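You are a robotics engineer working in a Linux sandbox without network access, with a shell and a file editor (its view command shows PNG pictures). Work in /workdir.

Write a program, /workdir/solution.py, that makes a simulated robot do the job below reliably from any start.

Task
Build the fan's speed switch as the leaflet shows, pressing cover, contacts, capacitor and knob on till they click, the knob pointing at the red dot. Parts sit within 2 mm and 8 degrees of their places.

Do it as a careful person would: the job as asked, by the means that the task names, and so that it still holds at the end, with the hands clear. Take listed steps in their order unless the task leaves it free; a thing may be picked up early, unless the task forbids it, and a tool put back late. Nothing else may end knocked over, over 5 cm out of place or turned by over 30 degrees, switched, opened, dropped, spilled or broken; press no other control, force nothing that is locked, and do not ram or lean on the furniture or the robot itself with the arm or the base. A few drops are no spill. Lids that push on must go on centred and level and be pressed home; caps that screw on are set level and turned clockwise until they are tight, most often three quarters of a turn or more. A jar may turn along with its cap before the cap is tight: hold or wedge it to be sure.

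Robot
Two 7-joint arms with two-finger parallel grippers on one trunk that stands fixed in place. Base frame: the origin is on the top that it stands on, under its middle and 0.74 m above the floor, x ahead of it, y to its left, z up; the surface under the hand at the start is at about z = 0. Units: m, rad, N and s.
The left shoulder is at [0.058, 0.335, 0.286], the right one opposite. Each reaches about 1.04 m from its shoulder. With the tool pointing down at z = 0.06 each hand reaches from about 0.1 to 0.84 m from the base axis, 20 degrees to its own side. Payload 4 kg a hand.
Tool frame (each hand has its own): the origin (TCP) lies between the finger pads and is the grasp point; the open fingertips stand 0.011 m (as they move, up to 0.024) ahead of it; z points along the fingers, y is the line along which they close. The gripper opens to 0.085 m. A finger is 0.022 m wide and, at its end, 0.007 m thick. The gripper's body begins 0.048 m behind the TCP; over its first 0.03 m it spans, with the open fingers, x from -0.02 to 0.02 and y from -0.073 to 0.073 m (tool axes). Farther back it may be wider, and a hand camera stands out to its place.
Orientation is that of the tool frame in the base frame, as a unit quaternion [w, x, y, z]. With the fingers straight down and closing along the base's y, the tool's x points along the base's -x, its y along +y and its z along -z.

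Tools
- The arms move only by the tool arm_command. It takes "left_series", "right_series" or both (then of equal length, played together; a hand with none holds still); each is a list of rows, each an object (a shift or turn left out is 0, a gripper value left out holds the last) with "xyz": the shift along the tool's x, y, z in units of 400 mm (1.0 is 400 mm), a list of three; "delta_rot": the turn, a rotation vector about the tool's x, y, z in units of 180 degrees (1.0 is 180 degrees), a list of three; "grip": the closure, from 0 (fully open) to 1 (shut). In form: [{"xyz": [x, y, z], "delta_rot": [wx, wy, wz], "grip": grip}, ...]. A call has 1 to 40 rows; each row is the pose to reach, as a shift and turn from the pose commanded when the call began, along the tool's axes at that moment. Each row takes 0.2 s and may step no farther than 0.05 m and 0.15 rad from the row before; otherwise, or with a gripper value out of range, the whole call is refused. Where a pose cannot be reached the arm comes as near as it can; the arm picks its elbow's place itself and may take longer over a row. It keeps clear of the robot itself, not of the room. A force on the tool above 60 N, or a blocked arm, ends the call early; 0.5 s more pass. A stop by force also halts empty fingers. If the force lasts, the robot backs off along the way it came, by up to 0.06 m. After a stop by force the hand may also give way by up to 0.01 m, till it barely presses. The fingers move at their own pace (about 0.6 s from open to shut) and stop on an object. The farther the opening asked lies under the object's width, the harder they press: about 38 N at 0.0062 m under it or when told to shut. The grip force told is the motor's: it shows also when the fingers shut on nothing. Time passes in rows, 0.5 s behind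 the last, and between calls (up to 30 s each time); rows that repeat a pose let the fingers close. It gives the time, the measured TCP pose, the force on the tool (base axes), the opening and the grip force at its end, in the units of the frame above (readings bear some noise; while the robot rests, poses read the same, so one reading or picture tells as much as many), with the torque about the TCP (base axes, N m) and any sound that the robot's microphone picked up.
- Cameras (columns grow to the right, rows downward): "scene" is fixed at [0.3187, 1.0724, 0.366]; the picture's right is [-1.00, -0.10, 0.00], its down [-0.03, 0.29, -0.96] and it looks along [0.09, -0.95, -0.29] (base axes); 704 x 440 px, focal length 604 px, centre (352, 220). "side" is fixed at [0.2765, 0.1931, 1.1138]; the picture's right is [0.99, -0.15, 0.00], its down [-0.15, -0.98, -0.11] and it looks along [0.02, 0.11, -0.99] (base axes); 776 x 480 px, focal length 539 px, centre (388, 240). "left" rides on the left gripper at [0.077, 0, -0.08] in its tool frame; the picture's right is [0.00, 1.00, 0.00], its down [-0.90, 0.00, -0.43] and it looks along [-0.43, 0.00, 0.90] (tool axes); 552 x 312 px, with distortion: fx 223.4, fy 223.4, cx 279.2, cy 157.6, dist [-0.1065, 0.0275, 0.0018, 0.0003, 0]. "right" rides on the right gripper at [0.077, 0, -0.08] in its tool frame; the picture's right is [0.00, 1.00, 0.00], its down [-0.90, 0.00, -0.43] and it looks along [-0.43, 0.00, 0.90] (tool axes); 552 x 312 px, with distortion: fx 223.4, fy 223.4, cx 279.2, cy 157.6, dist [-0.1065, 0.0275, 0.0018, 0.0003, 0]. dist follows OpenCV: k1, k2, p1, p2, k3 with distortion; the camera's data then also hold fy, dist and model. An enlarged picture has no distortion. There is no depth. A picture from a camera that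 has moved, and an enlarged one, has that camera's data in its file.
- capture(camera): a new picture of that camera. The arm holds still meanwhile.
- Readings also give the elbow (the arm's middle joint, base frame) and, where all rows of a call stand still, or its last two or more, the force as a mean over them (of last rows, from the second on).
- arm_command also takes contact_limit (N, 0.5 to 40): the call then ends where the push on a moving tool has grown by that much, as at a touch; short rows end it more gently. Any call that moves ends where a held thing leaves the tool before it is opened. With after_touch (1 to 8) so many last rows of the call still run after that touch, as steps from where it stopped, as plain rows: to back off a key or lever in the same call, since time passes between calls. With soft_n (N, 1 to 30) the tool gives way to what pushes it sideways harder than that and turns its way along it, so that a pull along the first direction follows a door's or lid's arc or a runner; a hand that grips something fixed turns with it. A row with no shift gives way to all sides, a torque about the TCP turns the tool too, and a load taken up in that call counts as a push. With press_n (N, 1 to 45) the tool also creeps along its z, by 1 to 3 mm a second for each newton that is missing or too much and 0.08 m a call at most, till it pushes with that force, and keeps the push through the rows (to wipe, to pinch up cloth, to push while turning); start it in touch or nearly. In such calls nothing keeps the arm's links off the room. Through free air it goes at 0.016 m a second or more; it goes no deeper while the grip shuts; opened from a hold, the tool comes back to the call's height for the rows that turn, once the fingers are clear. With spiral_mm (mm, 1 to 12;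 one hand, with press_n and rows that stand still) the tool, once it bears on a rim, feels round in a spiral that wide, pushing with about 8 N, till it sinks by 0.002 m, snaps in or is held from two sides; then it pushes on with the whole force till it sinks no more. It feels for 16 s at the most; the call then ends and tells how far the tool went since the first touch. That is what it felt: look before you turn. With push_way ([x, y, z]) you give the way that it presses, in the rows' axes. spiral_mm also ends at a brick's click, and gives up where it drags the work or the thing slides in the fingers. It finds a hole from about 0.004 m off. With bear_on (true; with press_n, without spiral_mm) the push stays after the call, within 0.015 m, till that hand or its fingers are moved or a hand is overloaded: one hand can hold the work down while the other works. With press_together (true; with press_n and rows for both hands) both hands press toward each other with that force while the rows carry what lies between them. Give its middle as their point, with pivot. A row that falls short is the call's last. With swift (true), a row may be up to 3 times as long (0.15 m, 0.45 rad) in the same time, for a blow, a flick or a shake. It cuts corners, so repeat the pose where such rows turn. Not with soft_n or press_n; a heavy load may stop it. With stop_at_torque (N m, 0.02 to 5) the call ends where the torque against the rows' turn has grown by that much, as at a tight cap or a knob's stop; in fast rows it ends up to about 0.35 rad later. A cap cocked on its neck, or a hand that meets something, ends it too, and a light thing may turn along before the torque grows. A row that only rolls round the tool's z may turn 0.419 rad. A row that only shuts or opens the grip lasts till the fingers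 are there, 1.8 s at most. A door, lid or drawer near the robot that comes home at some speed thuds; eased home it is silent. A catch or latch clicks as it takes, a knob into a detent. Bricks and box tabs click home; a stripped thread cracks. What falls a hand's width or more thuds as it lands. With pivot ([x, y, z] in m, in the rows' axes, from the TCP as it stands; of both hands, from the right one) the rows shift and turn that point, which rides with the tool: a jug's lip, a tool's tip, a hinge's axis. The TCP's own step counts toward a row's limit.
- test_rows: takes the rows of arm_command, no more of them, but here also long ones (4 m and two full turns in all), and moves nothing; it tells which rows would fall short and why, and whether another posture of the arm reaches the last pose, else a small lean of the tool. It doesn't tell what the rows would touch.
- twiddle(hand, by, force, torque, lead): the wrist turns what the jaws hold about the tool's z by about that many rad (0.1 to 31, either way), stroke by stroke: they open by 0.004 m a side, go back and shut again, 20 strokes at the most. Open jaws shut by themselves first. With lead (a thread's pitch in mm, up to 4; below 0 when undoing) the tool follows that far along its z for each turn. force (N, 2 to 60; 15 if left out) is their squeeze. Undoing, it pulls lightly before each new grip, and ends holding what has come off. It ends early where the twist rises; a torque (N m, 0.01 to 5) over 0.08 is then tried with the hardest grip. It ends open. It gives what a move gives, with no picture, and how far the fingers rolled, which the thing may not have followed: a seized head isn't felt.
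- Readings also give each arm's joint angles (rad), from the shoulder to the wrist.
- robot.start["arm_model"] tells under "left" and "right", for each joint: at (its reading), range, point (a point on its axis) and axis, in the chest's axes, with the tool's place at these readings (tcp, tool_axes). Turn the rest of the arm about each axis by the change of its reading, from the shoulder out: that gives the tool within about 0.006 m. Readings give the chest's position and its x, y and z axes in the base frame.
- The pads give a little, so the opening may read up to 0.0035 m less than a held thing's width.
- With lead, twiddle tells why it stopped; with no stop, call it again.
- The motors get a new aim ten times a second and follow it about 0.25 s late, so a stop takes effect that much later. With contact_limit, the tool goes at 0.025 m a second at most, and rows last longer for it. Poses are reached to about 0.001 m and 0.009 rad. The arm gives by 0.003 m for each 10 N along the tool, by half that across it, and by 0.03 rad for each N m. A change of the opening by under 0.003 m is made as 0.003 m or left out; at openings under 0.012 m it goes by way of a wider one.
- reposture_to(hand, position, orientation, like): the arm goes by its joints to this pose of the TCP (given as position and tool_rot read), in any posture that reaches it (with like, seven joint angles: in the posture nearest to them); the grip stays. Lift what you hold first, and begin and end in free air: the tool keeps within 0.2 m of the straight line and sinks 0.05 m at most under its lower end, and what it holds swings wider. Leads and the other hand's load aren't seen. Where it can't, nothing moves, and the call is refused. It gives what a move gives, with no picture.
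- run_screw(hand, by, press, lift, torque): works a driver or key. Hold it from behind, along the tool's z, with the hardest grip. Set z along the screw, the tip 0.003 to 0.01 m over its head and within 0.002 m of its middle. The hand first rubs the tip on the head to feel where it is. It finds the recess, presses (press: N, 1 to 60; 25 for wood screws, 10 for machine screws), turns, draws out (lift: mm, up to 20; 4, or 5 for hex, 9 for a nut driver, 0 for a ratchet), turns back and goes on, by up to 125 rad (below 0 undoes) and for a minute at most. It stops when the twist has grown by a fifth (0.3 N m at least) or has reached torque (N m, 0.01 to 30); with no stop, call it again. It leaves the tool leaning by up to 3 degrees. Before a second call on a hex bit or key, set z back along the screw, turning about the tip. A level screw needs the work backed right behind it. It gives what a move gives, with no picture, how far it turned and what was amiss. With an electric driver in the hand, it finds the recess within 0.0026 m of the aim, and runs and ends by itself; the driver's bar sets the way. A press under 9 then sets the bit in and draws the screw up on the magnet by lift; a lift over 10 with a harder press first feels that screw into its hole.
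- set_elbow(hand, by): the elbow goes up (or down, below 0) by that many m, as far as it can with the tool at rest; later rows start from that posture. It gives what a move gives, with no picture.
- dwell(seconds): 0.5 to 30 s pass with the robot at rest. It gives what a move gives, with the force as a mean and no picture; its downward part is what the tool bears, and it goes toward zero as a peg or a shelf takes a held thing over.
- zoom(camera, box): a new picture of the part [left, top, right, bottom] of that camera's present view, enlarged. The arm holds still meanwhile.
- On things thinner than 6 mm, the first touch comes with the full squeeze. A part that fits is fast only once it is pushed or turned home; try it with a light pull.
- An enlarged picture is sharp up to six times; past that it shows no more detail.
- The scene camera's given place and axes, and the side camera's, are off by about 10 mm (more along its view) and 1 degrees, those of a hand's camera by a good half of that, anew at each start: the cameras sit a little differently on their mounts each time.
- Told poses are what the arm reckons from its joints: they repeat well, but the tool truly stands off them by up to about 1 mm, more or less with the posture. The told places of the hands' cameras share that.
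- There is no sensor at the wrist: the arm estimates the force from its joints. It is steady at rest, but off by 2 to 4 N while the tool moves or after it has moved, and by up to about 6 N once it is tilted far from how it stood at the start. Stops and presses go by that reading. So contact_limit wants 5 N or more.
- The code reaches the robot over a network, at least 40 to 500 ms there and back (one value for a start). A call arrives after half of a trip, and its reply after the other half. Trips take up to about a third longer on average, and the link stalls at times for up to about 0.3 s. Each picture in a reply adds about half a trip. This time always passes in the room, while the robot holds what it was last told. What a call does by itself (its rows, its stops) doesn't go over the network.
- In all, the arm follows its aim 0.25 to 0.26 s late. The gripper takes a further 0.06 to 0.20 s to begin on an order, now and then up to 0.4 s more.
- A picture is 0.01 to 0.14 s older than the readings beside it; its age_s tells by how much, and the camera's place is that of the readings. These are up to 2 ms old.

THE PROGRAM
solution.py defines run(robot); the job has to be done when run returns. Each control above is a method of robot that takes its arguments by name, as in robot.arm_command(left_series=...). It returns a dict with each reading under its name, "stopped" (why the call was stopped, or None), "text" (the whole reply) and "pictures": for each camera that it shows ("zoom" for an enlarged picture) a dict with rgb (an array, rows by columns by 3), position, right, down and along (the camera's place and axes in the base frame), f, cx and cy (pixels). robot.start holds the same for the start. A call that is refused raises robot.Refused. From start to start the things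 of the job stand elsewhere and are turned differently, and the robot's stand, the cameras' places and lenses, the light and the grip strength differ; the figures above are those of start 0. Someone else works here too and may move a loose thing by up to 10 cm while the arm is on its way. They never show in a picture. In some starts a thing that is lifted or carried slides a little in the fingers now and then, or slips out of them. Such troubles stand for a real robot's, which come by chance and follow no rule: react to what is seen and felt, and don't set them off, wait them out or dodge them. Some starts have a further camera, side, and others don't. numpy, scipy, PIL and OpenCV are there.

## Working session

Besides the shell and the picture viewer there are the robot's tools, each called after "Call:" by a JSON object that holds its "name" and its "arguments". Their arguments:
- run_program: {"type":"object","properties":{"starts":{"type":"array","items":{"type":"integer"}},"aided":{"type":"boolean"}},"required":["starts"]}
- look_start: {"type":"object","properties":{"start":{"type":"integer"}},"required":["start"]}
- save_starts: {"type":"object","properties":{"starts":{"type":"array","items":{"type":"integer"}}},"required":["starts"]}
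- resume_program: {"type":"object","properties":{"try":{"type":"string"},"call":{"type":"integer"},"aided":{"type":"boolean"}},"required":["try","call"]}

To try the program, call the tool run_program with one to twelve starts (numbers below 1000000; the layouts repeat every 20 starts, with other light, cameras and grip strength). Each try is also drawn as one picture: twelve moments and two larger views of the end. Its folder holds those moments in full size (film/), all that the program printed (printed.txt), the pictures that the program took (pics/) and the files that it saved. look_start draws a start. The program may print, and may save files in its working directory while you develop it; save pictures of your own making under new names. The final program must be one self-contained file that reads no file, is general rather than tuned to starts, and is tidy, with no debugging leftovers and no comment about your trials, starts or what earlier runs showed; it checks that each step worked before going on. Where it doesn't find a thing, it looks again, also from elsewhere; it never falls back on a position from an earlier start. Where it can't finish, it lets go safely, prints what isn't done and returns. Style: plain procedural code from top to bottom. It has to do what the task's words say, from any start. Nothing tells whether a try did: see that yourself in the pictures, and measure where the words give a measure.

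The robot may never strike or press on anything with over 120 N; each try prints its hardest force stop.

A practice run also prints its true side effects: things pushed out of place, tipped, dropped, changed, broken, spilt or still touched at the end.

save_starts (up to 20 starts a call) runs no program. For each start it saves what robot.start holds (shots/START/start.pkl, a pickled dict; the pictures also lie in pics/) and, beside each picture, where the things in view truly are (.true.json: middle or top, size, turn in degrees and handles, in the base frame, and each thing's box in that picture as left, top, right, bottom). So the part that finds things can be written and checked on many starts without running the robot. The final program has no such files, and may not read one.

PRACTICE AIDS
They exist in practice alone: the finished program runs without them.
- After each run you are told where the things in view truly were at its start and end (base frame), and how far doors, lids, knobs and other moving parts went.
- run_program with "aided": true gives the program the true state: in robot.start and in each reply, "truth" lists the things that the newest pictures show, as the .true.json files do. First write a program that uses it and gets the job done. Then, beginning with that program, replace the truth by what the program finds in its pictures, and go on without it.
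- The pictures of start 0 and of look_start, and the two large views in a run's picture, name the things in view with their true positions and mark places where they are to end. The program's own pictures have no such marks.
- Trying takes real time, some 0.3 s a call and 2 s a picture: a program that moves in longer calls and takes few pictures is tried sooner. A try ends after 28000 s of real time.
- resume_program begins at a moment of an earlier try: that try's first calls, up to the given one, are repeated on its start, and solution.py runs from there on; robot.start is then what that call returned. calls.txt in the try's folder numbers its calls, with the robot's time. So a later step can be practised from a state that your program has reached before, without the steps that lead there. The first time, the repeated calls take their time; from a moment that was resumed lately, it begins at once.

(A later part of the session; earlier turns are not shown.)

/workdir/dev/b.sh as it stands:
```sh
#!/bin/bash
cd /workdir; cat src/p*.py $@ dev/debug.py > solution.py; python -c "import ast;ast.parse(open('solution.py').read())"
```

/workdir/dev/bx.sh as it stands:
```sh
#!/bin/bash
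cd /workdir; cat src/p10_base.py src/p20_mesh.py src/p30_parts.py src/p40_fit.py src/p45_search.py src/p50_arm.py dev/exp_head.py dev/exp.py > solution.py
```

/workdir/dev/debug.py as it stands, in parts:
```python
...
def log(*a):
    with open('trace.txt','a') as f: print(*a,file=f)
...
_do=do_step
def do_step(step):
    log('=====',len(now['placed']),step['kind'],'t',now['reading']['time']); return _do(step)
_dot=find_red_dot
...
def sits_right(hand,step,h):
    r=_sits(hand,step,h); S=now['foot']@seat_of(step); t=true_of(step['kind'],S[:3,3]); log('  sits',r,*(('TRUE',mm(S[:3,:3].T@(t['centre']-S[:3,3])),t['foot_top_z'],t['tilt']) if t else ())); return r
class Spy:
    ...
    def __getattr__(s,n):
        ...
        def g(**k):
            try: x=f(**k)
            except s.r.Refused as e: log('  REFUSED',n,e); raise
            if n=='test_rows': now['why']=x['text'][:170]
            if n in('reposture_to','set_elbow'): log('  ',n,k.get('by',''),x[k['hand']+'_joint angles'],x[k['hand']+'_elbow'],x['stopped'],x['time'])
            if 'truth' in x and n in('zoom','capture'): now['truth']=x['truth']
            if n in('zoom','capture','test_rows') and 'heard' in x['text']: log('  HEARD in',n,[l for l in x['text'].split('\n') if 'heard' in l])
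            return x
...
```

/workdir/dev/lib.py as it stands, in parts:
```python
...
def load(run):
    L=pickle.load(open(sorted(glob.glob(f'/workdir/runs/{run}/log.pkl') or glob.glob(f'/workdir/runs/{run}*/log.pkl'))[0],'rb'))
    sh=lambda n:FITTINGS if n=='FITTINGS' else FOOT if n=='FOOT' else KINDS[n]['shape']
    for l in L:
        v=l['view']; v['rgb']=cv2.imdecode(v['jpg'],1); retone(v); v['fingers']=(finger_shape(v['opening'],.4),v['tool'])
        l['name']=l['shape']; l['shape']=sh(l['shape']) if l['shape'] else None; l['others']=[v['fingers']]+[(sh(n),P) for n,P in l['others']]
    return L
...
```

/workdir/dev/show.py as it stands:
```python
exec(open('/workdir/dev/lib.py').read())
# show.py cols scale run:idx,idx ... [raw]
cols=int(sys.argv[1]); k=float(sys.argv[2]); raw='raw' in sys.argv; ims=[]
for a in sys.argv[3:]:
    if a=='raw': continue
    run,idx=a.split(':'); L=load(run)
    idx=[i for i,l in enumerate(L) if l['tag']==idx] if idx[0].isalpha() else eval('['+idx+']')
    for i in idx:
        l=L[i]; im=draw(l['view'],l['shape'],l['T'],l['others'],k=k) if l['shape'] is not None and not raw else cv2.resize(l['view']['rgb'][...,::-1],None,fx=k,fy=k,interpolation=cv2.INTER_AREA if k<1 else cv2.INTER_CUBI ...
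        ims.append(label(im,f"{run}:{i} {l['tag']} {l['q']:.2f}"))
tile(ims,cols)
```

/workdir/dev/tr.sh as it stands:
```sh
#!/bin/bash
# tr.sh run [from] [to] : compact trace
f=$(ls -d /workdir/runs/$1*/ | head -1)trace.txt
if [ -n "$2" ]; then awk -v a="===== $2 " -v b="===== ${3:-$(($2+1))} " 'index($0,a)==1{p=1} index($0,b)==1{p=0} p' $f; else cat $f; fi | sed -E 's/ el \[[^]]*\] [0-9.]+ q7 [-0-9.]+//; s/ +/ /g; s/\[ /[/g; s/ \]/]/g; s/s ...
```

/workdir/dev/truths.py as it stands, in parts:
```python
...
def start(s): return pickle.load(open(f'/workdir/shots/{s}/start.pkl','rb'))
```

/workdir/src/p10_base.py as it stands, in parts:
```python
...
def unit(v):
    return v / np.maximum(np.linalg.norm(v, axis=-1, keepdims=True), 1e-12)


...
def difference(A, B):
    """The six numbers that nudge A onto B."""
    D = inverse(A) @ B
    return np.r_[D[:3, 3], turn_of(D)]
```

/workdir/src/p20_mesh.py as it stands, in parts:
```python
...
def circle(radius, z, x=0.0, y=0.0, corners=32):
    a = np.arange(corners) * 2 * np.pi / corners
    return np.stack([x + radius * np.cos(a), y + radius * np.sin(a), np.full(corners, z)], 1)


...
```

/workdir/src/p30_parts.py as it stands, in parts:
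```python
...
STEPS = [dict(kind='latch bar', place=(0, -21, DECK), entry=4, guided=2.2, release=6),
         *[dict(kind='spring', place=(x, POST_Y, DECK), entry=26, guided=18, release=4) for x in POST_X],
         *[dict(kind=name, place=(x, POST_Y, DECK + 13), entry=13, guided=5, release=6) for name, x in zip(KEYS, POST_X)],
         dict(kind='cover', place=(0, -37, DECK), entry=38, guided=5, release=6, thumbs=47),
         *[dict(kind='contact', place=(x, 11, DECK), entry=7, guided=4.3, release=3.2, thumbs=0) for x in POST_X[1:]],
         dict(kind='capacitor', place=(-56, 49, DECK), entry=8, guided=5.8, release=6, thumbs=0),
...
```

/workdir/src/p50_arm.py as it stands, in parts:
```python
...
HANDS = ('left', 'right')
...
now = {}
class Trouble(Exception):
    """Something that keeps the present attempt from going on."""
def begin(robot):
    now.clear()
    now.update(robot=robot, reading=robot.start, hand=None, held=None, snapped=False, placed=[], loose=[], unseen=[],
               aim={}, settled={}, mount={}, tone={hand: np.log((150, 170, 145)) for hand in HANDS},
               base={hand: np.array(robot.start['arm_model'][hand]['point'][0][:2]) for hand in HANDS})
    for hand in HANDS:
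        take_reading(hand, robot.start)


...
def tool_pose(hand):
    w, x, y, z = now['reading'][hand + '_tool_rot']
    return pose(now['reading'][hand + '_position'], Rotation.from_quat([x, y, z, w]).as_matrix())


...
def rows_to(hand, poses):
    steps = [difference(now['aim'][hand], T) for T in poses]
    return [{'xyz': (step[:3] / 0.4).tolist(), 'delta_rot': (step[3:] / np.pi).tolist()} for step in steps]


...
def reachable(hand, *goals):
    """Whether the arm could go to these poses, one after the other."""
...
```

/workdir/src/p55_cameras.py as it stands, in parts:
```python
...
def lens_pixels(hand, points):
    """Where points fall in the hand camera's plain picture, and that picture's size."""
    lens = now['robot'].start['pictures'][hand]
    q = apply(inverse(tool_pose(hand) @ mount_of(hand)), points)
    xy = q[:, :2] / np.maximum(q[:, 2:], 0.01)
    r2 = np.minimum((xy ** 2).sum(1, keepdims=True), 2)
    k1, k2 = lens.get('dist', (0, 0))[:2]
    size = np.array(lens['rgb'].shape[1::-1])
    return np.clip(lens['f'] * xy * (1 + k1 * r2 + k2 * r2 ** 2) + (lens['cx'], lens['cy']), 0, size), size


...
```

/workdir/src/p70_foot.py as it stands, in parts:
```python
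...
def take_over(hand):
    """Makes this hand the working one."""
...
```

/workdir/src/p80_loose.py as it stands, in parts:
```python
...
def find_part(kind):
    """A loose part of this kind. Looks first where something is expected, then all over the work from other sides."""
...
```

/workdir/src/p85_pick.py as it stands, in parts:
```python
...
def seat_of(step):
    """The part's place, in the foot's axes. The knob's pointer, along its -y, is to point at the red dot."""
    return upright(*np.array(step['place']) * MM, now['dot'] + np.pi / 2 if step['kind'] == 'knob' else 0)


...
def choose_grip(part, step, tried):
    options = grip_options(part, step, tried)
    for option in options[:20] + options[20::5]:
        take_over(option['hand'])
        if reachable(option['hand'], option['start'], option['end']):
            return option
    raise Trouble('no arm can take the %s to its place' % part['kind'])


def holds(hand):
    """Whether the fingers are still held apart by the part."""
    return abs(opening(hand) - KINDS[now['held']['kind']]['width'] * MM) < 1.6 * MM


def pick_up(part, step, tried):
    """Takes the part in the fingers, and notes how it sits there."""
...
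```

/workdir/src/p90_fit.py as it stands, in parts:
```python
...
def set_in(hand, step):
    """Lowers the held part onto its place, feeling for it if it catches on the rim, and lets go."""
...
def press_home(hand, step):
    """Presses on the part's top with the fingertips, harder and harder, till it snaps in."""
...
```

View /workdir/runs/018_start39/film.png

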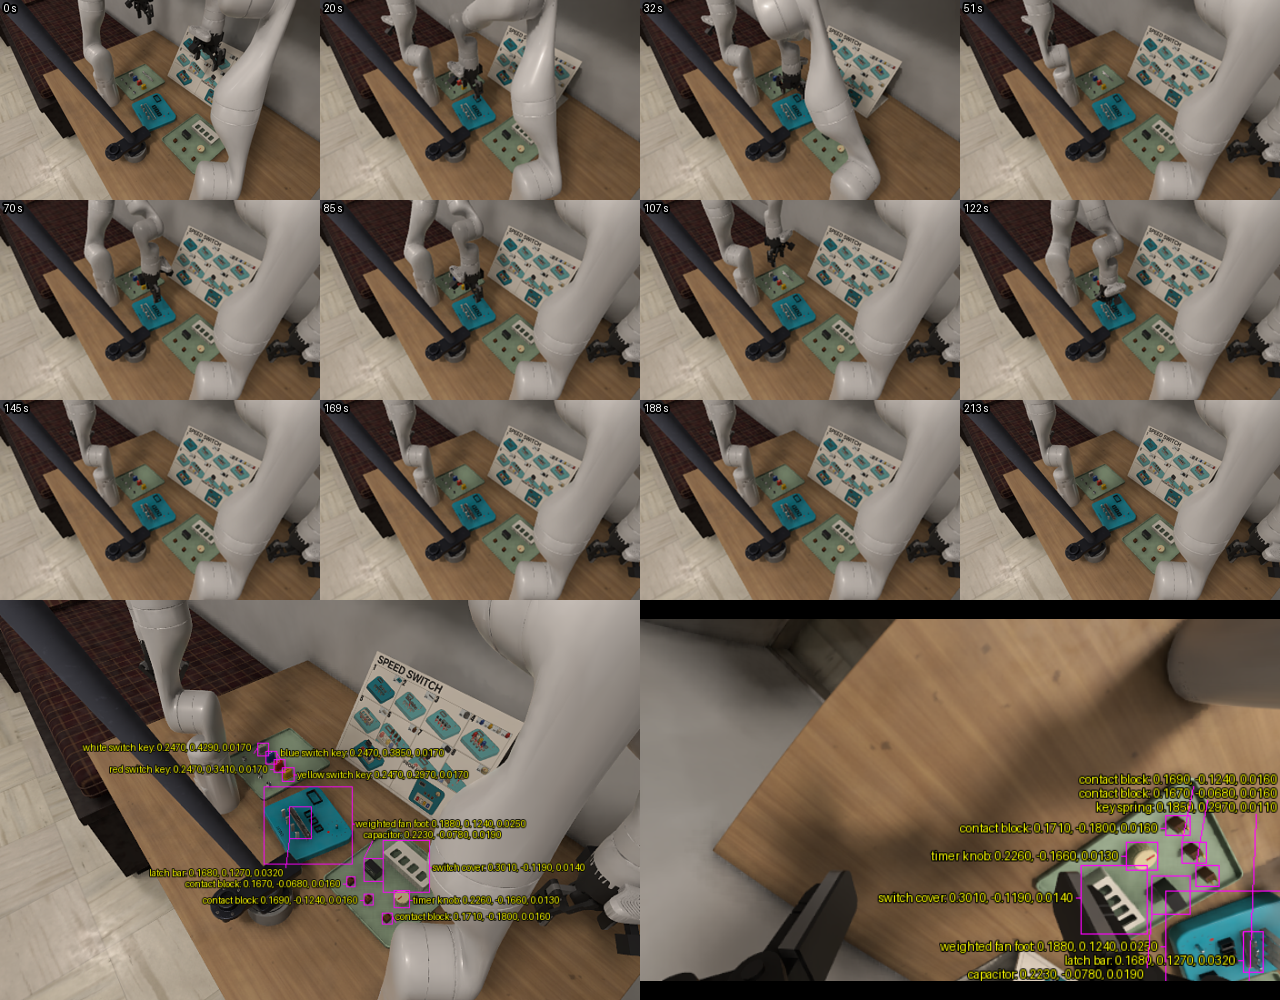

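```bash
cd /workdir; python - <<'E'
import re
def sub(f,a,b):
    s=open(f).read(); assert s.count(a)==1,(f,a,s.count(a)); open(f,'w').write(s.replace(a,b))
sub('src/p50_arm.py','''    steps = [difference(now['aim'][hand], T) for T in poses]
    return [{'xyz': (step[:3] / 0.4).tolist(), 'delta_rot': (step[3:] / np.pi).tolist()} for step in steps]
''','''    """Rows that lead through the poses. Their turns count on past half a circle."""
    rows, last = [], np.zeros(3)
    for T in poses:
        shift, vector = difference(now['aim'][hand], T).reshape(2, 3)
        last = min((vector + k * 2 * np.pi * unit(vector) for k in (0, -1, 1)), key=lambda v: np.linalg.norm(v - last))
        rows.append({'xyz': (shift / 0.4).tolist(), 'delta_rot': (last / np.pi).tolist()})
    return rows
''')
sub('src/p50_arm.py','''               base={hand''','''               lens={hand: robot.start['pictures'][hand] for hand in HANDS},
               base={hand''')
sub('src/p55_cameras.py',"now['robot'].start['pictures'][hand]","now['lens'][hand]")
sub('src/p85_pick.py','''    for option in options[:20] + options[20::5]:
        take_over(option['hand'])
        if reachable(option['hand'], option['start'], option['end']):
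            return option
''','''    for batch in (options[:6], options[6:24], options[24::3]):
        for option in sorted(batch, key=lambda option: option['hand'] != batch[0]['hand']):
            take_over(option['hand'])
            if reachable(option['hand'], option['start'], option['end']):
                return option
''')
s=open('dev/debug.py').read()
s=s.replace('''    log('=====',len(now['placed']),step['kind'],'t',now['reading']['time']); return _do(step)''','''    log('=====',len(now['placed']),step['kind'],'t',now['reading']['time'],'call',CALLS[0])
    pickle.dump({k:({a:b for a,b in v.items() if a!='pictures'} if k=='reading' else v) for k,v in now.items() if k!='robot'},open('state%d.pkl'%len(now['placed']),'wb'))
    return _do(step)
CALLS=[0]
RESUME=None
_begin,_set_out=begin,set_out
def begin(robot):
    if not RESUME: return _begin(robot)
    now.clear(); now.update(pickle.load(open(RESUME,'rb')),robot=robot)
def set_out(robot):
    if not RESUME: _set_out(robot)''')
s=s.replace('''            try: x=f(**k)''','''            CALLS[0]+=1
            try: x=f(**k)''')
open('dev/debug.py','w').write(s)
E
cat > src/p95_run.py <<'E'


# ---------------------------------------------------------------- the job

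def clear_hand():
    """Lifts the working hand, and puts back what it still holds. What it has lost is looked for under it."""
    hand = now['hand']
    for action in (lift_clear, put_back):
        if now['held'] and not holds(hand):
            now['held'] = None
            now['unseen'].insert(0, tool_pose(hand)[:3, 3])
        if now['held'] or action is lift_clear:
            action(hand)


def do_step(step):
    """Fetches the step's part and sets it in; where something goes wrong, looks again and tries anew."""
    tried = []
    now['snapped'] = False
    for _ in range(5):
        try:
            clear_hand()
            pick_up(find_part(step['kind']), step, tried)
            set_in(now['hand'], step)
            break
        except Trouble as trouble:
            print('%s; trying again' % trouble)
    else:
        raise Trouble('the %s could not be set in' % step['kind'])
    hand = now['hand']
    if not sits_right(hand, step, step['guided'] if 'thumbs' in step else 0):
        print('the %s does not sit right' % step['kind'])
    if 'thumbs' in step and not now['snapped']:
        press_home(hand, step)
    now['placed'].append((step['kind'], seat_of(step)))


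def run(robot):
    begin(robot)
    try:
        set_out(robot)
        for step in STEPS[len(now['placed']):]:
            do_step(step)
        print('done')
    except Trouble as trouble:
        print('not done: %s' % trouble)
E
dev/b.sh; head -5 runs/018*/calls.txt | cut -c1-200; wc -l runs/018*/calls.txt
```

```text
1 3.2 s arm_command
2 6.8 s arm_command
3 10.7 s arm_command
4 11.3 s test_rows
5 13.9 s arm_command
197 runs/018_start39/calls.txt
```

Call:
{"name": "run_program", "arguments": {"starts": [39,41], "aided": true}}

```text
start 39: the program ran to its end; ended at 518 s after 268 calls; force stops 0; side effects: none; picture: runs/020_start39/film.png
truly, at the start (base frame, m): weighted fan foot middle [0.188, 0.124, 0.025], turned -99.0 degrees; key spring middle [0.185, 0.429, 0.011], turned -90.0 degrees; red switch key middle [0.247, 0.341, 0.017], turned -90.0 degrees; key spring middle [0.185, 0.385, 0.011], turned -90.0 degrees; white switch key middle [0.247, 0.429, 0.017], turned -90.0 degrees; key spring middle [0.185, 0.341, 0.011], turned -90.0 degrees; yellow switch key middle [0.247, 0.297, 0.017], turned -90.0 degrees; key spring middle [0.185, 0.297, 0.011], turned -90.0 degrees; blue switch key middle [0.247, 0.385, 0.017], turned -90.0 degrees; latch bar middle [0.319, 0.363, 0.012], turned -90.0 degrees; contact block middle [0.167, -0.068, 0.016], turned -88.0 degrees; contact block middle [0.169, -0.124, 0.016], turned -88.0 degrees; contact block middle [0.171, -0.18, 0.016], turned -88.0 degrees; switch cover middle [0.301, -0.119, 0.014], turned -88.0 degrees; capacitor middle [0.223, -0.078, 0.019], turned -88.0 degrees; timer knob middle [0.226, -0.166, 0.013], turned -88.0 degrees
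truly, at the end (base frame, m): weighted fan foot middle [0.188, 0.124, 0.025], turned -99.0 degrees; key spring middle [0.139, 0.092, 0.031], turned -100.0 degrees; red switch key middle [0.15, 0.169, 0.05], turned -99.0 degrees; key spring middle [0.142, 0.118, 0.031], turned 24.0 degrees; white switch key middle [0.146, 0.144, 0.05], turned -99.0 degrees; key spring middle [0.146, 0.143, 0.031], turned -37.0 degrees; yellow switch key middle [0.142, 0.118, 0.05], turned -99.0 degrees; key spring middle [0.15, 0.169, 0.031], turned -36.0 degrees; blue switch key middle [0.138, 0.092, 0.05], turned -99.0 degrees; latch bar middle [0.168, 0.127, 0.032], turned -99.0 degrees; contact block middle [0.167, -0.068, 0.016], turned -88.0 degrees; contact block middle [0.202, 0.135, 0.037], turned -100.0 degrees; contact block middle [0.171, -0.18, 0.016], turned -88.0 degrees; switch cover middle [0.152, 0.129, 0.034], turned -99.0 degrees; capacitor middle [0.223, -0.078, 0.019], turned -88.0 degrees; timer knob middle [0.226, -0.166, 0.013], turned -88.0 degrees
not done: the contact does not snap in

start 41: the program ran to its end; ended at 381 s after 282 calls; force stops 0; side effects: none; picture: runs/020_start41/film.png
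truly, at the start (base frame, m): weighted fan foot middle [0.232, -0.088, 0.025], turned -101.0 degrees; key spring middle [0.155, 0.219, 0.011], turned -88.0 degrees; red switch key middle [0.219, 0.133, 0.017], turned -88.0 degrees; key spring middle [0.156, 0.175, 0.011], turned -88.0 degrees; white switch key middle [0.217, 0.221, 0.017], turned -88.0 degrees; key spring middle [0.157, 0.131, 0.011], turned -88.0 degrees; yellow switch key middle [0.221, 0.089, 0.017], turned -88.0 degrees; key spring middle [0.159, 0.087, 0.011], turned -88.0 degrees; blue switch key middle [0.218, 0.177, 0.017], turned -88.0 degrees; latch bar middle [0.291, 0.158, 0.012], turned -88.0 degrees; contact block middle [0.168, -0.269, 0.016], turned -90.0 degrees; contact block middle [0.168, -0.325, 0.016], turned -90.0 degrees; contact block middle [0.168, -0.381, 0.016], turned -90.0 degrees; switch cover middle [0.3, -0.325, 0.014], turned -90.0 degrees; capacitor middle [0.224, -0.281, 0.019], turned -90.0 degrees; timer knob middle [0.224, -0.369, 0.013], turned -90.0 degrees
truly, at the end (base frame, m): weighted fan foot middle [0.232, -0.088, 0.025], turned -101.0 degrees; key spring middle [0.196, -0.043, 0.031], turned -65.0 degrees; red switch key middle [0.196, -0.042, 0.05], turned -101.0 degrees; key spring middle [0.191, -0.068, 0.031], turned -101.0 degrees; white switch key middle [0.191, -0.068, 0.05], turned -101.0 degrees; key spring middle [0.186, -0.094, 0.031], turned -96.0 degrees; yellow switch key middle [0.187, -0.093, 0.05], turned -101.0 degrees; key spring middle [0.182, -0.119, 0.031], turned -102.0 degrees; blue switch key middle [0.182, -0.119, 0.05], turned -101.0 degrees; latch bar middle [0.213, -0.085, 0.032], turned -101.0 degrees; contact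 block middle [0.168, -0.269, 0.016], turned -90.0 degrees; contact block middle [0.246, -0.078, 0.036], turned -101.0 degrees; contact block middle [0.168, -0.381, 0.016], turned -90.0 degrees; switch cover middle [0.197, -0.082, 0.034], turned -101.0 degrees; capacitor middle [0.224, -0.281, 0.019], turned -90.0 degrees; timer knob middle [0.224, -0.369, 0.013], turned -90.0 degrees
no arm can take the contact to its place; trying again
no arm can take the contact to its place; trying again
no arm can take the contact to its place; trying again
no arm can take the contact to its place; trying again
no arm can take the contact to its place; trying again
not done: the contact could not be set in
```

```bash
cd /workdir; dev/tr.sh 020_start39 10 11| cut -c1-300; echo; dev/tr.sh 020_start41 11 12 | sed -E 's/array//g' | cut -c1-300 | head -30
```

```text
===== 10 contact t 450.3 call 242
 send r lift_clear 2 to [152.4 129.3 100.] err [-0.1 0.1 0.] F [-0.5, 0.8, 0.0] op 0.0468 t 451.8
 grip right cost 2.1 gap 24 lean [-0.01 0.12] rolls -0.90 -1.36 0.7s
 send r pick_up 12 gap 0.0240 to [171.7 -124.1 100.] err [-0. 0.5 -0.7] F [-1.1, 1.5, 0.9] op 0.0241 t 455.8
 locate#82 sight_part contact q 0.76 d [0. -0.5 -0. -0. 0. -17.7] 0.1s
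 send r pick_up 16 cl10 to [171.2 -124.2 39.4] err [-0.4 -0. -0.5] F [-1.4, -0.2, 0.4] op 0.0241 t 460.9
 locate#83 sight_part contact q 0.78 d [0.1 -0.1 0.1 0. 0. -0.6] 0.1s
 send r pick_up 2 gap 0.0000 to [171.2 -124.2 39.4] err [-0.1 0.1 -0.3] F [-1.0, -0.1, 0.8] op 0.0119 t 463.4
 send r hover 8 to [180.4 -59.8 109.6] err [-0.7 0.7 0.4] F [-0.9, 0.6, 1.0] op 0.0119 t 466.2
 send r hover 7 to [204.3 133.6 109.6] err [-0.4 0.3 0.] F [-1.4, 0.2, -0.6] op 0.0119 t 468.6
 locate#84 sight_foot FITTINGS q 0.89 d [-0.1 0.1 -0.3 0.1 0. 0.4] 0.1s
 send r hover 11 cl10 to [204.4 133.7 70.5] err [0. -0.2 -0.5] F [-1.2, 1.3, -0.1] op 0.0119 t 472.8
 locate#85 sight_held contact q 0.58 d [0.2 0. -0. 0.1 -19.8 -19.8] 0.0s
 locate#86 sight_held contact q 0.75 d [0.1 5.4 -0.8 397.4 -12.9 -16.4] 0.1s
 hold [0. 0.2 -0.] [-17.3 0.1 22.1] TRUE [-0.8 -1. 0.5] 2
 locate#87 sight_foot FITTINGS q 0.88 d [-0.2 -0.2 0.1 0.1 0. 0.6] 0.1s
 send r set_in 8 cl10 to [204.1 133.5 58.8] err [0.2 0.6 5.6] F [-0.3, 1.0, 1.0] op 0.0119 ["TOUCH row 8] t 477.2
 out [-0.5 0.2 5.9 2.3 -2. -0.7] False False
 send r set_in 5 {'press_n': 12, 'spiral_mm': 2.5} to [204.1 133.5 64.4] err [0.5 0.2 -4.2] F [2.3, -2.9, 10.2] op 0.0119 ['the right tool went since the first touch: [0.0005, 0.0, -0.0039]'] t 494.8
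 out [0.1 0.3 1.7 -5.1 -11.2 -8.2] True False
 send r let_go 2 gap 0.0151 to [204.6 133.7 56.9] err [0. -0.4 3.4] F [-0.2, 0.2, 1.5] op 0.0148 t 497.1
 send r lift_clear 6 to [204.6 133.7 100.] err [-2.4 0.7 -0.9] F [-0.8, 0.3, 0.6] op 0.0148 t 499.3
 locate#88 sits_right contact q 0.83 d [0. 0. 2. -3.9 13.7 3.1] 0.1s
 sits True TRUE [-0.5 -0.5 13.] [0.025, 0.049] 0
 send r press_home 2 gap 0.0000 to [202.2 134.4 99.1] err [0. -0. 0.1] F [-0.7, 0.3, 0.7] op 0.0 t 501.8
 send r press_home 13 cl7 to [196.9 135.1 69.8] err [1. 1.1 5.] F [-0.1, -0.5, 2.0] op 0.0 ["TOUCH row 13] t 505.5
 send r press_home 5 {'press_n': 16} to [196.9 135.1 74.8] err [1.6 2.2 -0.9] F [-1.1, -3.7, 16.3] op 0.0 t 507.6
 send r press_home 5 {'press_n': 26} to [198.5 137.3 68.7] err [-1.1 1.3 4.5] F [-4.0, -4.6, 27.1] op 0.0 t 509.8
 send r press_home 5 {'press_n': 36} to [197.4 138.6 64.5] err [-0.4 0.1 8.3] F [-5.0, -7.1, 35.0] op 0.0 t 511.8
 send r press_home 5 {'press_n': 45} to [197. 138.7 61.6] err [-0.3 -0.1 11.] F [-5.7, -10.0, 44.7] op 0.0 t 513.8
 send r do_step 4 to [196.7 138.6 56.3] err [0. 0.1 16.3] F [-6.3, -11.5, 48.7] op 0.0 t 515.7
 send r lift_clear 6 to [196.7 138.6 100.] err [0.4 -2. -8.8] F [-0.3, 0.2, -0.4] op 0.0 t 517.9
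!!! TROUBLE press_home the contact does not snap in
real 874 s

===== 11 contact t 377.9 call 266
 send l lift_clear 2 to [240.9 -75.9 100.] err [0.1 -0.1 0.1] F [-0.3, -0.7, -0.3] op 0.0 t 378.9
 unreachable left choose_grip [(([164.7, -381.6, 39.3]), 179, ([-0. , -0.12])), (([237.4, -101.7, 58.9]), 169, ([-0.02, -0.12]))] left hand would fall short: row 2, 3, 4, 5 (row 2: the arm would meet the robot's body; short by 0.065 m and 0.087 rad; another posture of the arm reaches the last pose)
 unreachable left choose_grip [(([161.8, -381.6, 39.6]), 179, ([-0. , -0.24])), (([234.5, -101.2, 59.2]), 169, ([-0.05, -0.24]))] left hand would fall short: row 2, 3, 4, 5 (row 2: the arm would meet the other arm; short by 0.087 m and 0.122 rad; another posture of the arm reaches the last pose)
 unreachable left choose_grip [(([159. , -381.6, 39.6]), 179, ([-0. , -0.36])), (([231.8, -100.6, 59.1]), 169, ([-0.07, -0.35]))] left hand would fall short: row 2, 3, 4, 5 (row 2: the arm would meet the other arm; short by 0.111 m and 0.192 rad; another posture of the arm reaches the last pose)
!!! TROUBLE choose_grip no arm can take the contact to its place
 unreachable left choose_grip [(([164.7, -381.6, 39.3]), 179, ([-0. , -0.12])), (([237.4, -101.7, 58.9]), 169, ([-0.02, -0.12]))] left hand would fall short: row 2, 3, 4, 5 (row 2: the arm would meet the robot's body; short by 0.065 m and 0.087 rad; another posture of the arm reaches the last pose)
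 unreachable left choose_grip [(([161.8, -381.6, 39.6]), 179, ([-0. , -0.24])), (([234.5, -101.2, 59.2]), 169, ([-0.05, -0.24]))] left hand would fall short: row 2, 3, 4, 5 (row 2: the arm would meet the other arm; short by 0.087 m and 0.122 rad; another posture of the arm reaches the last pose)
 unreachable left choose_grip [(([159. , -381.6, 39.6]), 179, ([-0. , -0.36])), (([231.8, -100.6, 59.1]), 169, ([-0.07, -0.35]))] left hand would fall short: row 2, 3, 4, 5 (row 2: the arm would meet the other arm; short by 0.111 m and 0.192 rad; another posture of the arm reaches the last pose)
!!! TROUBLE choose_grip no arm can take the contact to its place
 unreachable left choose_grip [(([164.7, -381.6, 39.3]), 179, ([-0. , -0.12])), (([237.4, -101.7, 58.9]), 169, ([-0.02, -0.12]))] left hand would fall short: row 2, 3, 4, 5 (row 2: the arm would meet the robot's body; short by 0.065 m and 0.087 rad; another posture of the arm reaches the last pose)
 unreachable left choose_grip [(([161.8, -381.6, 39.6]), 179, ([-0. , -0.24])), (([234.5, -101.2, 59.2]), 169, ([-0.05, -0.24]))] left hand would fall short: row 2, 3, 4, 5 (row 2: the arm would meet the other arm; short by 0.087 m and 0.122 rad; another posture of the arm reaches the last pose)
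 unreachable left choose_grip [(([159. , -381.6, 39.6]), 179, ([-0. , -0.36])), (([231.8, -100.6, 59.1]), 169, ([-0.07, -0.35]))] left hand would fall short: row 2, 3, 4, 5 (row 2: the arm would meet the other arm; short by 0.111 m and 0.192 rad; another posture of the arm reaches the last pose)
!!! TROUBLE choose_grip no arm can take the contact to its place
 unreachable left choose_grip [(([164.7, -381.6, 39.3]), 179, ([-0. , -0.12])), (([237.4, -101.7, 58.9]), 169, ([-0.02, -0.12]))] left hand would fall short: row 2, 3, 4, 5 (row 2: the arm would meet the robot's body; short by 0.065 m and 0.087 rad; another posture of the arm reaches the last pose)
 unreachable left choose_grip [(([161.8, -381.6, 39.6]), 179, ([-0. , -0.24])), (([234.5, -101.2, 59.2]), 169, ([-0.05, -0.24]))] left hand would fall short: row 2, 3, 4, 5 (row 2: the arm would meet the other arm; short by 0.087 m and 0.122 rad; another posture of the arm reaches the last pose)
 unreachable left choose_grip [(([159. , -381.6, 39.6]), 179, ([-0. , -0.36])), (([231.8, -100.6, 59.1]), 169, ([-0.07, -0.35]))] left hand would fall short: row 2, 3, 4, 5 (row 2: the arm would meet the other arm; short by 0.111 m and 0.192 rad; another posture of the arm reaches the last pose)
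!!! TROUBLE choose_grip no arm can take the contact to its place
 unreachable left choose_grip [(([164.7, -381.6, 39.3]), 179, ([-0. , -0.12])), (([237.4, -101.7, 58.9]), 169, ([-0.02, -0.12]))] left hand would fall short: row 2, 3, 4, 5 (row 2: the arm would meet the robot's body; short by 0.065 m and 0.087 rad; another posture of the arm reaches the last pose)
 unreachable left choose_grip [(([161.8, -381.6, 39.6]), 179, ([-0. , -0.24])), (([234.5, -101.2, 59.2]), 169, ([-0.05, -0.24]))] left hand would fall short: row 2, 3, 4, 5 (row 2: the arm would meet the other arm; short by 0.087 m and 0.122 rad; another posture of the arm reaches the last pose)
 unreachable left choose_grip [(([159. , -381.6, 39.6]), 179, ([-0. , -0.36])), (([231.8, -100.6, 59.1]), 169, ([-0.07, -0.35]))] left hand would fall short: row 2, 3, 4, 5 (row 2: the arm would meet the other arm; short by 0.111 m and 0.192 rad; another posture of the arm reaches the last pose)
!!! TROUBLE choose_grip no arm can take the contact to its place
!!! TROUBLE do_step the contact could not be set in
real 646 s
```

```bash
cd /workdir; python - <<'E'
import pickle
s=pickle.load(open('shots/1/start.pkl','rb'))
print(s['arm_model']['right']['range'])
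E
grep -h "grip " runs/020_start39/trace.txt runs/020_start41/trace.txt | cut -c1-100; grep -h "=====\|spiral\|TROUB" runs/020_start39/trace.txt | cut -c1-60 | tr '\n' ';'; python dev/show.py 3 0.8 020_start39:85,86,88
```

```text
[[-3.05433, 3.05433], [-2.19911, 2.19911], [-3.05433, 3.05433], [0.03491, 2.53073], [-3.05433, 3.05433], [-2.04204, 2.04204], [-3.05433, 3.05433]]
  grip left cost 13.9 gap 14 lean [ 0.12 -0.  ] rolls -1.56 -0.56 3.4s
  unreachable right choose_grip [(array([185. , 298.1,  32.7]), -90, array([-0., -0.])), (array([150
  unreachable right choose_grip [(array([185. , 298.1,  32.7]), -120, array([-0., -0.])), (array([15
  grip right cost 6.9 gap 24 lean [-0. -0.] rolls -0.85 0.02 10.6s
  unreachable right choose_grip [(array([185.3, 342.1,  32.7]), -90, array([-0.,  0.])), (array([146
  unreachable right choose_grip [(array([185.3, 342.1,  32.7]), -120, array([-0.,  0.])), (array([14
  unreachable right choose_grip [(array([185.3, 342.1,  32.7]), -60, array([-0.,  0.])), (array([146
  grip right cost 2.9 gap 24 lean [-0.  0.] rolls -0.86 0.02 3.4s
  unreachable right choose_grip [(array([185.7, 383.2,  33.4]), -90, array([0.12, 0.  ])), (array([1
  unreachable right choose_grip [(array([184.2, 383.6,  33.4]), -120, array([ 0.1 , -0.06])), (array
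  unreachable right choose_grip [(array([187.2, 383.6,  33.4]), -60, array([0.1 , 0.06])), (array([1
  unreachable right choose_grip [(array([183.2, 384.7,  33.4]), -150, array([ 0.06, -0.1 ])), (array
  unreachable right choose_grip [(array([188.3, 384.7,  33.4]), -30, array([0.06, 0.1 ])), (array([1
  grip right cost 4.6 gap 24 lean [0.06 0.1 ] rolls -1.87 0.02 5.0s
  grip right cost 5.6 gap 24 lean [0.24 0.  ] rolls 0.18 0.03 0.9s
  grip right cost 0.1 gap 37 lean [ 0. -0.] rolls 0.26 0.02 0.8s
  grip right cost 3.0 gap 37 lean [0.24 0.  ] rolls 0.27 0.02 0.8s
  grip right cost 0.1 gap 37 lean [-0. -0.] rolls 0.30 0.02 0.8s
  grip right cost 1.5 gap 37 lean [ 0.12 -0.  ] rolls 0.27 0.02 0.8s
  grip right cost 2.9 gap 69 lean [ 0. -0.] rolls 0.88 0.04 2.7s
  grip right cost 2.1 gap 24 lean [-0.01  0.12] rolls -0.90 -1.36 0.7s
  grip left cost 0.9 gap 14 lean [0. 0.] rolls -0.90 -0.54 2.6s
  grip right cost 6.8 gap 24 lean [ 0. -0.] rolls -0.35 0.25 36.3s
  grip right cost 2.8 gap 24 lean [0. 0.] rolls 0.19 0.28 0.4s
  grip right cost 2.8 gap 24 lean [0. 0.] rolls 0.21 0.31 0.5s
  grip right cost 2.8 gap 24 lean [-0. -0.] rolls 0.23 0.34 0.4s
  grip right cost 0.2 gap 37 lean [-0. -0.] rolls 0.36 0.26 0.3s
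  grip right cost 0.2 gap 37 lean [ 0. -0.] rolls 0.31 0.29 0.3s
  grip right cost 0.2 gap 37 lean [-0. -0.] rolls 0.39 0.31 0.3s
  grip right cost 0.2 gap 37 lean [-0. -0.] rolls 0.33 0.34 0.3s
  grip right cost 3.3 gap 69 lean [-0.24 -0.  ] rolls 1.24 0.25 2.2s
  unreachable left choose_grip [(array([ 167.3, -325.6,   38.7]), 179, array([0., 0.])), (array([245
  grip left cost 6.1 gap 24 lean [0.   0.12] rolls 1.34 0.89 7.5s
  unreachable left choose_grip [(array([ 164.7, -381.6,   39.3]), 179, array([-0.  , -0.12])), (arra
  unreachable left choose_grip [(array([ 161.8, -381.6,   39.6]), 179, array([-0.  , -0.24])), (arra
  unreachable left choose_grip [(array([ 159. , -381.6,   39.6]), 179, array([-0.  , -0.36])), (arra
!!! TROUBLE choose_grip no arm can take the contact to its place
  unreachable left choose_grip [(array([ 164.7, -381.6,   39.3]), 179, array([-0.  , -0.12])), (arra
  unreachable left choose_grip [(array([ 161.8, -381.6,   39.6]), 179, array([-0.  , -0.24])), (arra
  unreachable left choose_grip [(array([ 159. , -381.6,   39.6]), 179, array([-0.  , -0.36])), (arra
!!! TROUBLE choose_grip no arm can take the contact to its place
  unreachable left choose_grip [(array([ 164.7, -381.6,   39.3]), 179, array([-0.  , -0.12])), (arra
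  unreachable left choose_grip [(array([ 161.8, -381.6,   39.6]), 179, array([-0.  , -0.24])), (arra
  unreachable left choose_grip [(array([ 159. , -381.6,   39.6]), 179, array([-0.  , -0.36])), (arra
!!! TROUBLE choose_grip no arm can take the contact to its place
  unreachable left choose_grip [(array([ 164.7, -381.6,   39.3]), 179, array([-0.  , -0.12])), (arra
  unreachable left choose_grip [(array([ 161.8, -381.6,   39.6]), 179, array([-0.  , -0.24])), (arra
  unreachable left choose_grip [(array([ 159. , -381.6,   39.6]), 179, array([-0.  , -0.36])), (arra
!!! TROUBLE choose_grip no arm can take the contact to its place
  unreachable left choose_grip [(array([ 164.7, -381.6,   39.3]), 179, array([-0.  , -0.12])), (arra
  unreachable left choose_grip [(array([ 161.8, -381.6,   39.6]), 179, array([-0.  , -0.24])), (arra
  unreachable left choose_grip [(array([ 159. , -381.6,   39.6]), 179, array([-0.  , -0.36])), (arra
!!! TROUBLE choose_grip no arm can take the contact to its place
===== 0 latch bar t 40.9 call 22;===== 1 spring t 132.6 call 73;===== 2 spring t 176.7 call 94;===== 3 spring t 210.0 call 113;===== 4 spring t 248.0 call 135;===== 5 red key t 279.9 call 151;===== 6 white key t 308.3 call 166;===== 7 yellow key t 338.6 call 182;===== 8 blue key t 366.6 call 197;===== 9 cover t 397.2 call 213;===== 10 contact t 450.3 call 242;    send r set_in 5  {'press_n': 12, 'spiral_mm': 2.5} to [2;!!! TROUBLE press_home the contact does not snap in;
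```

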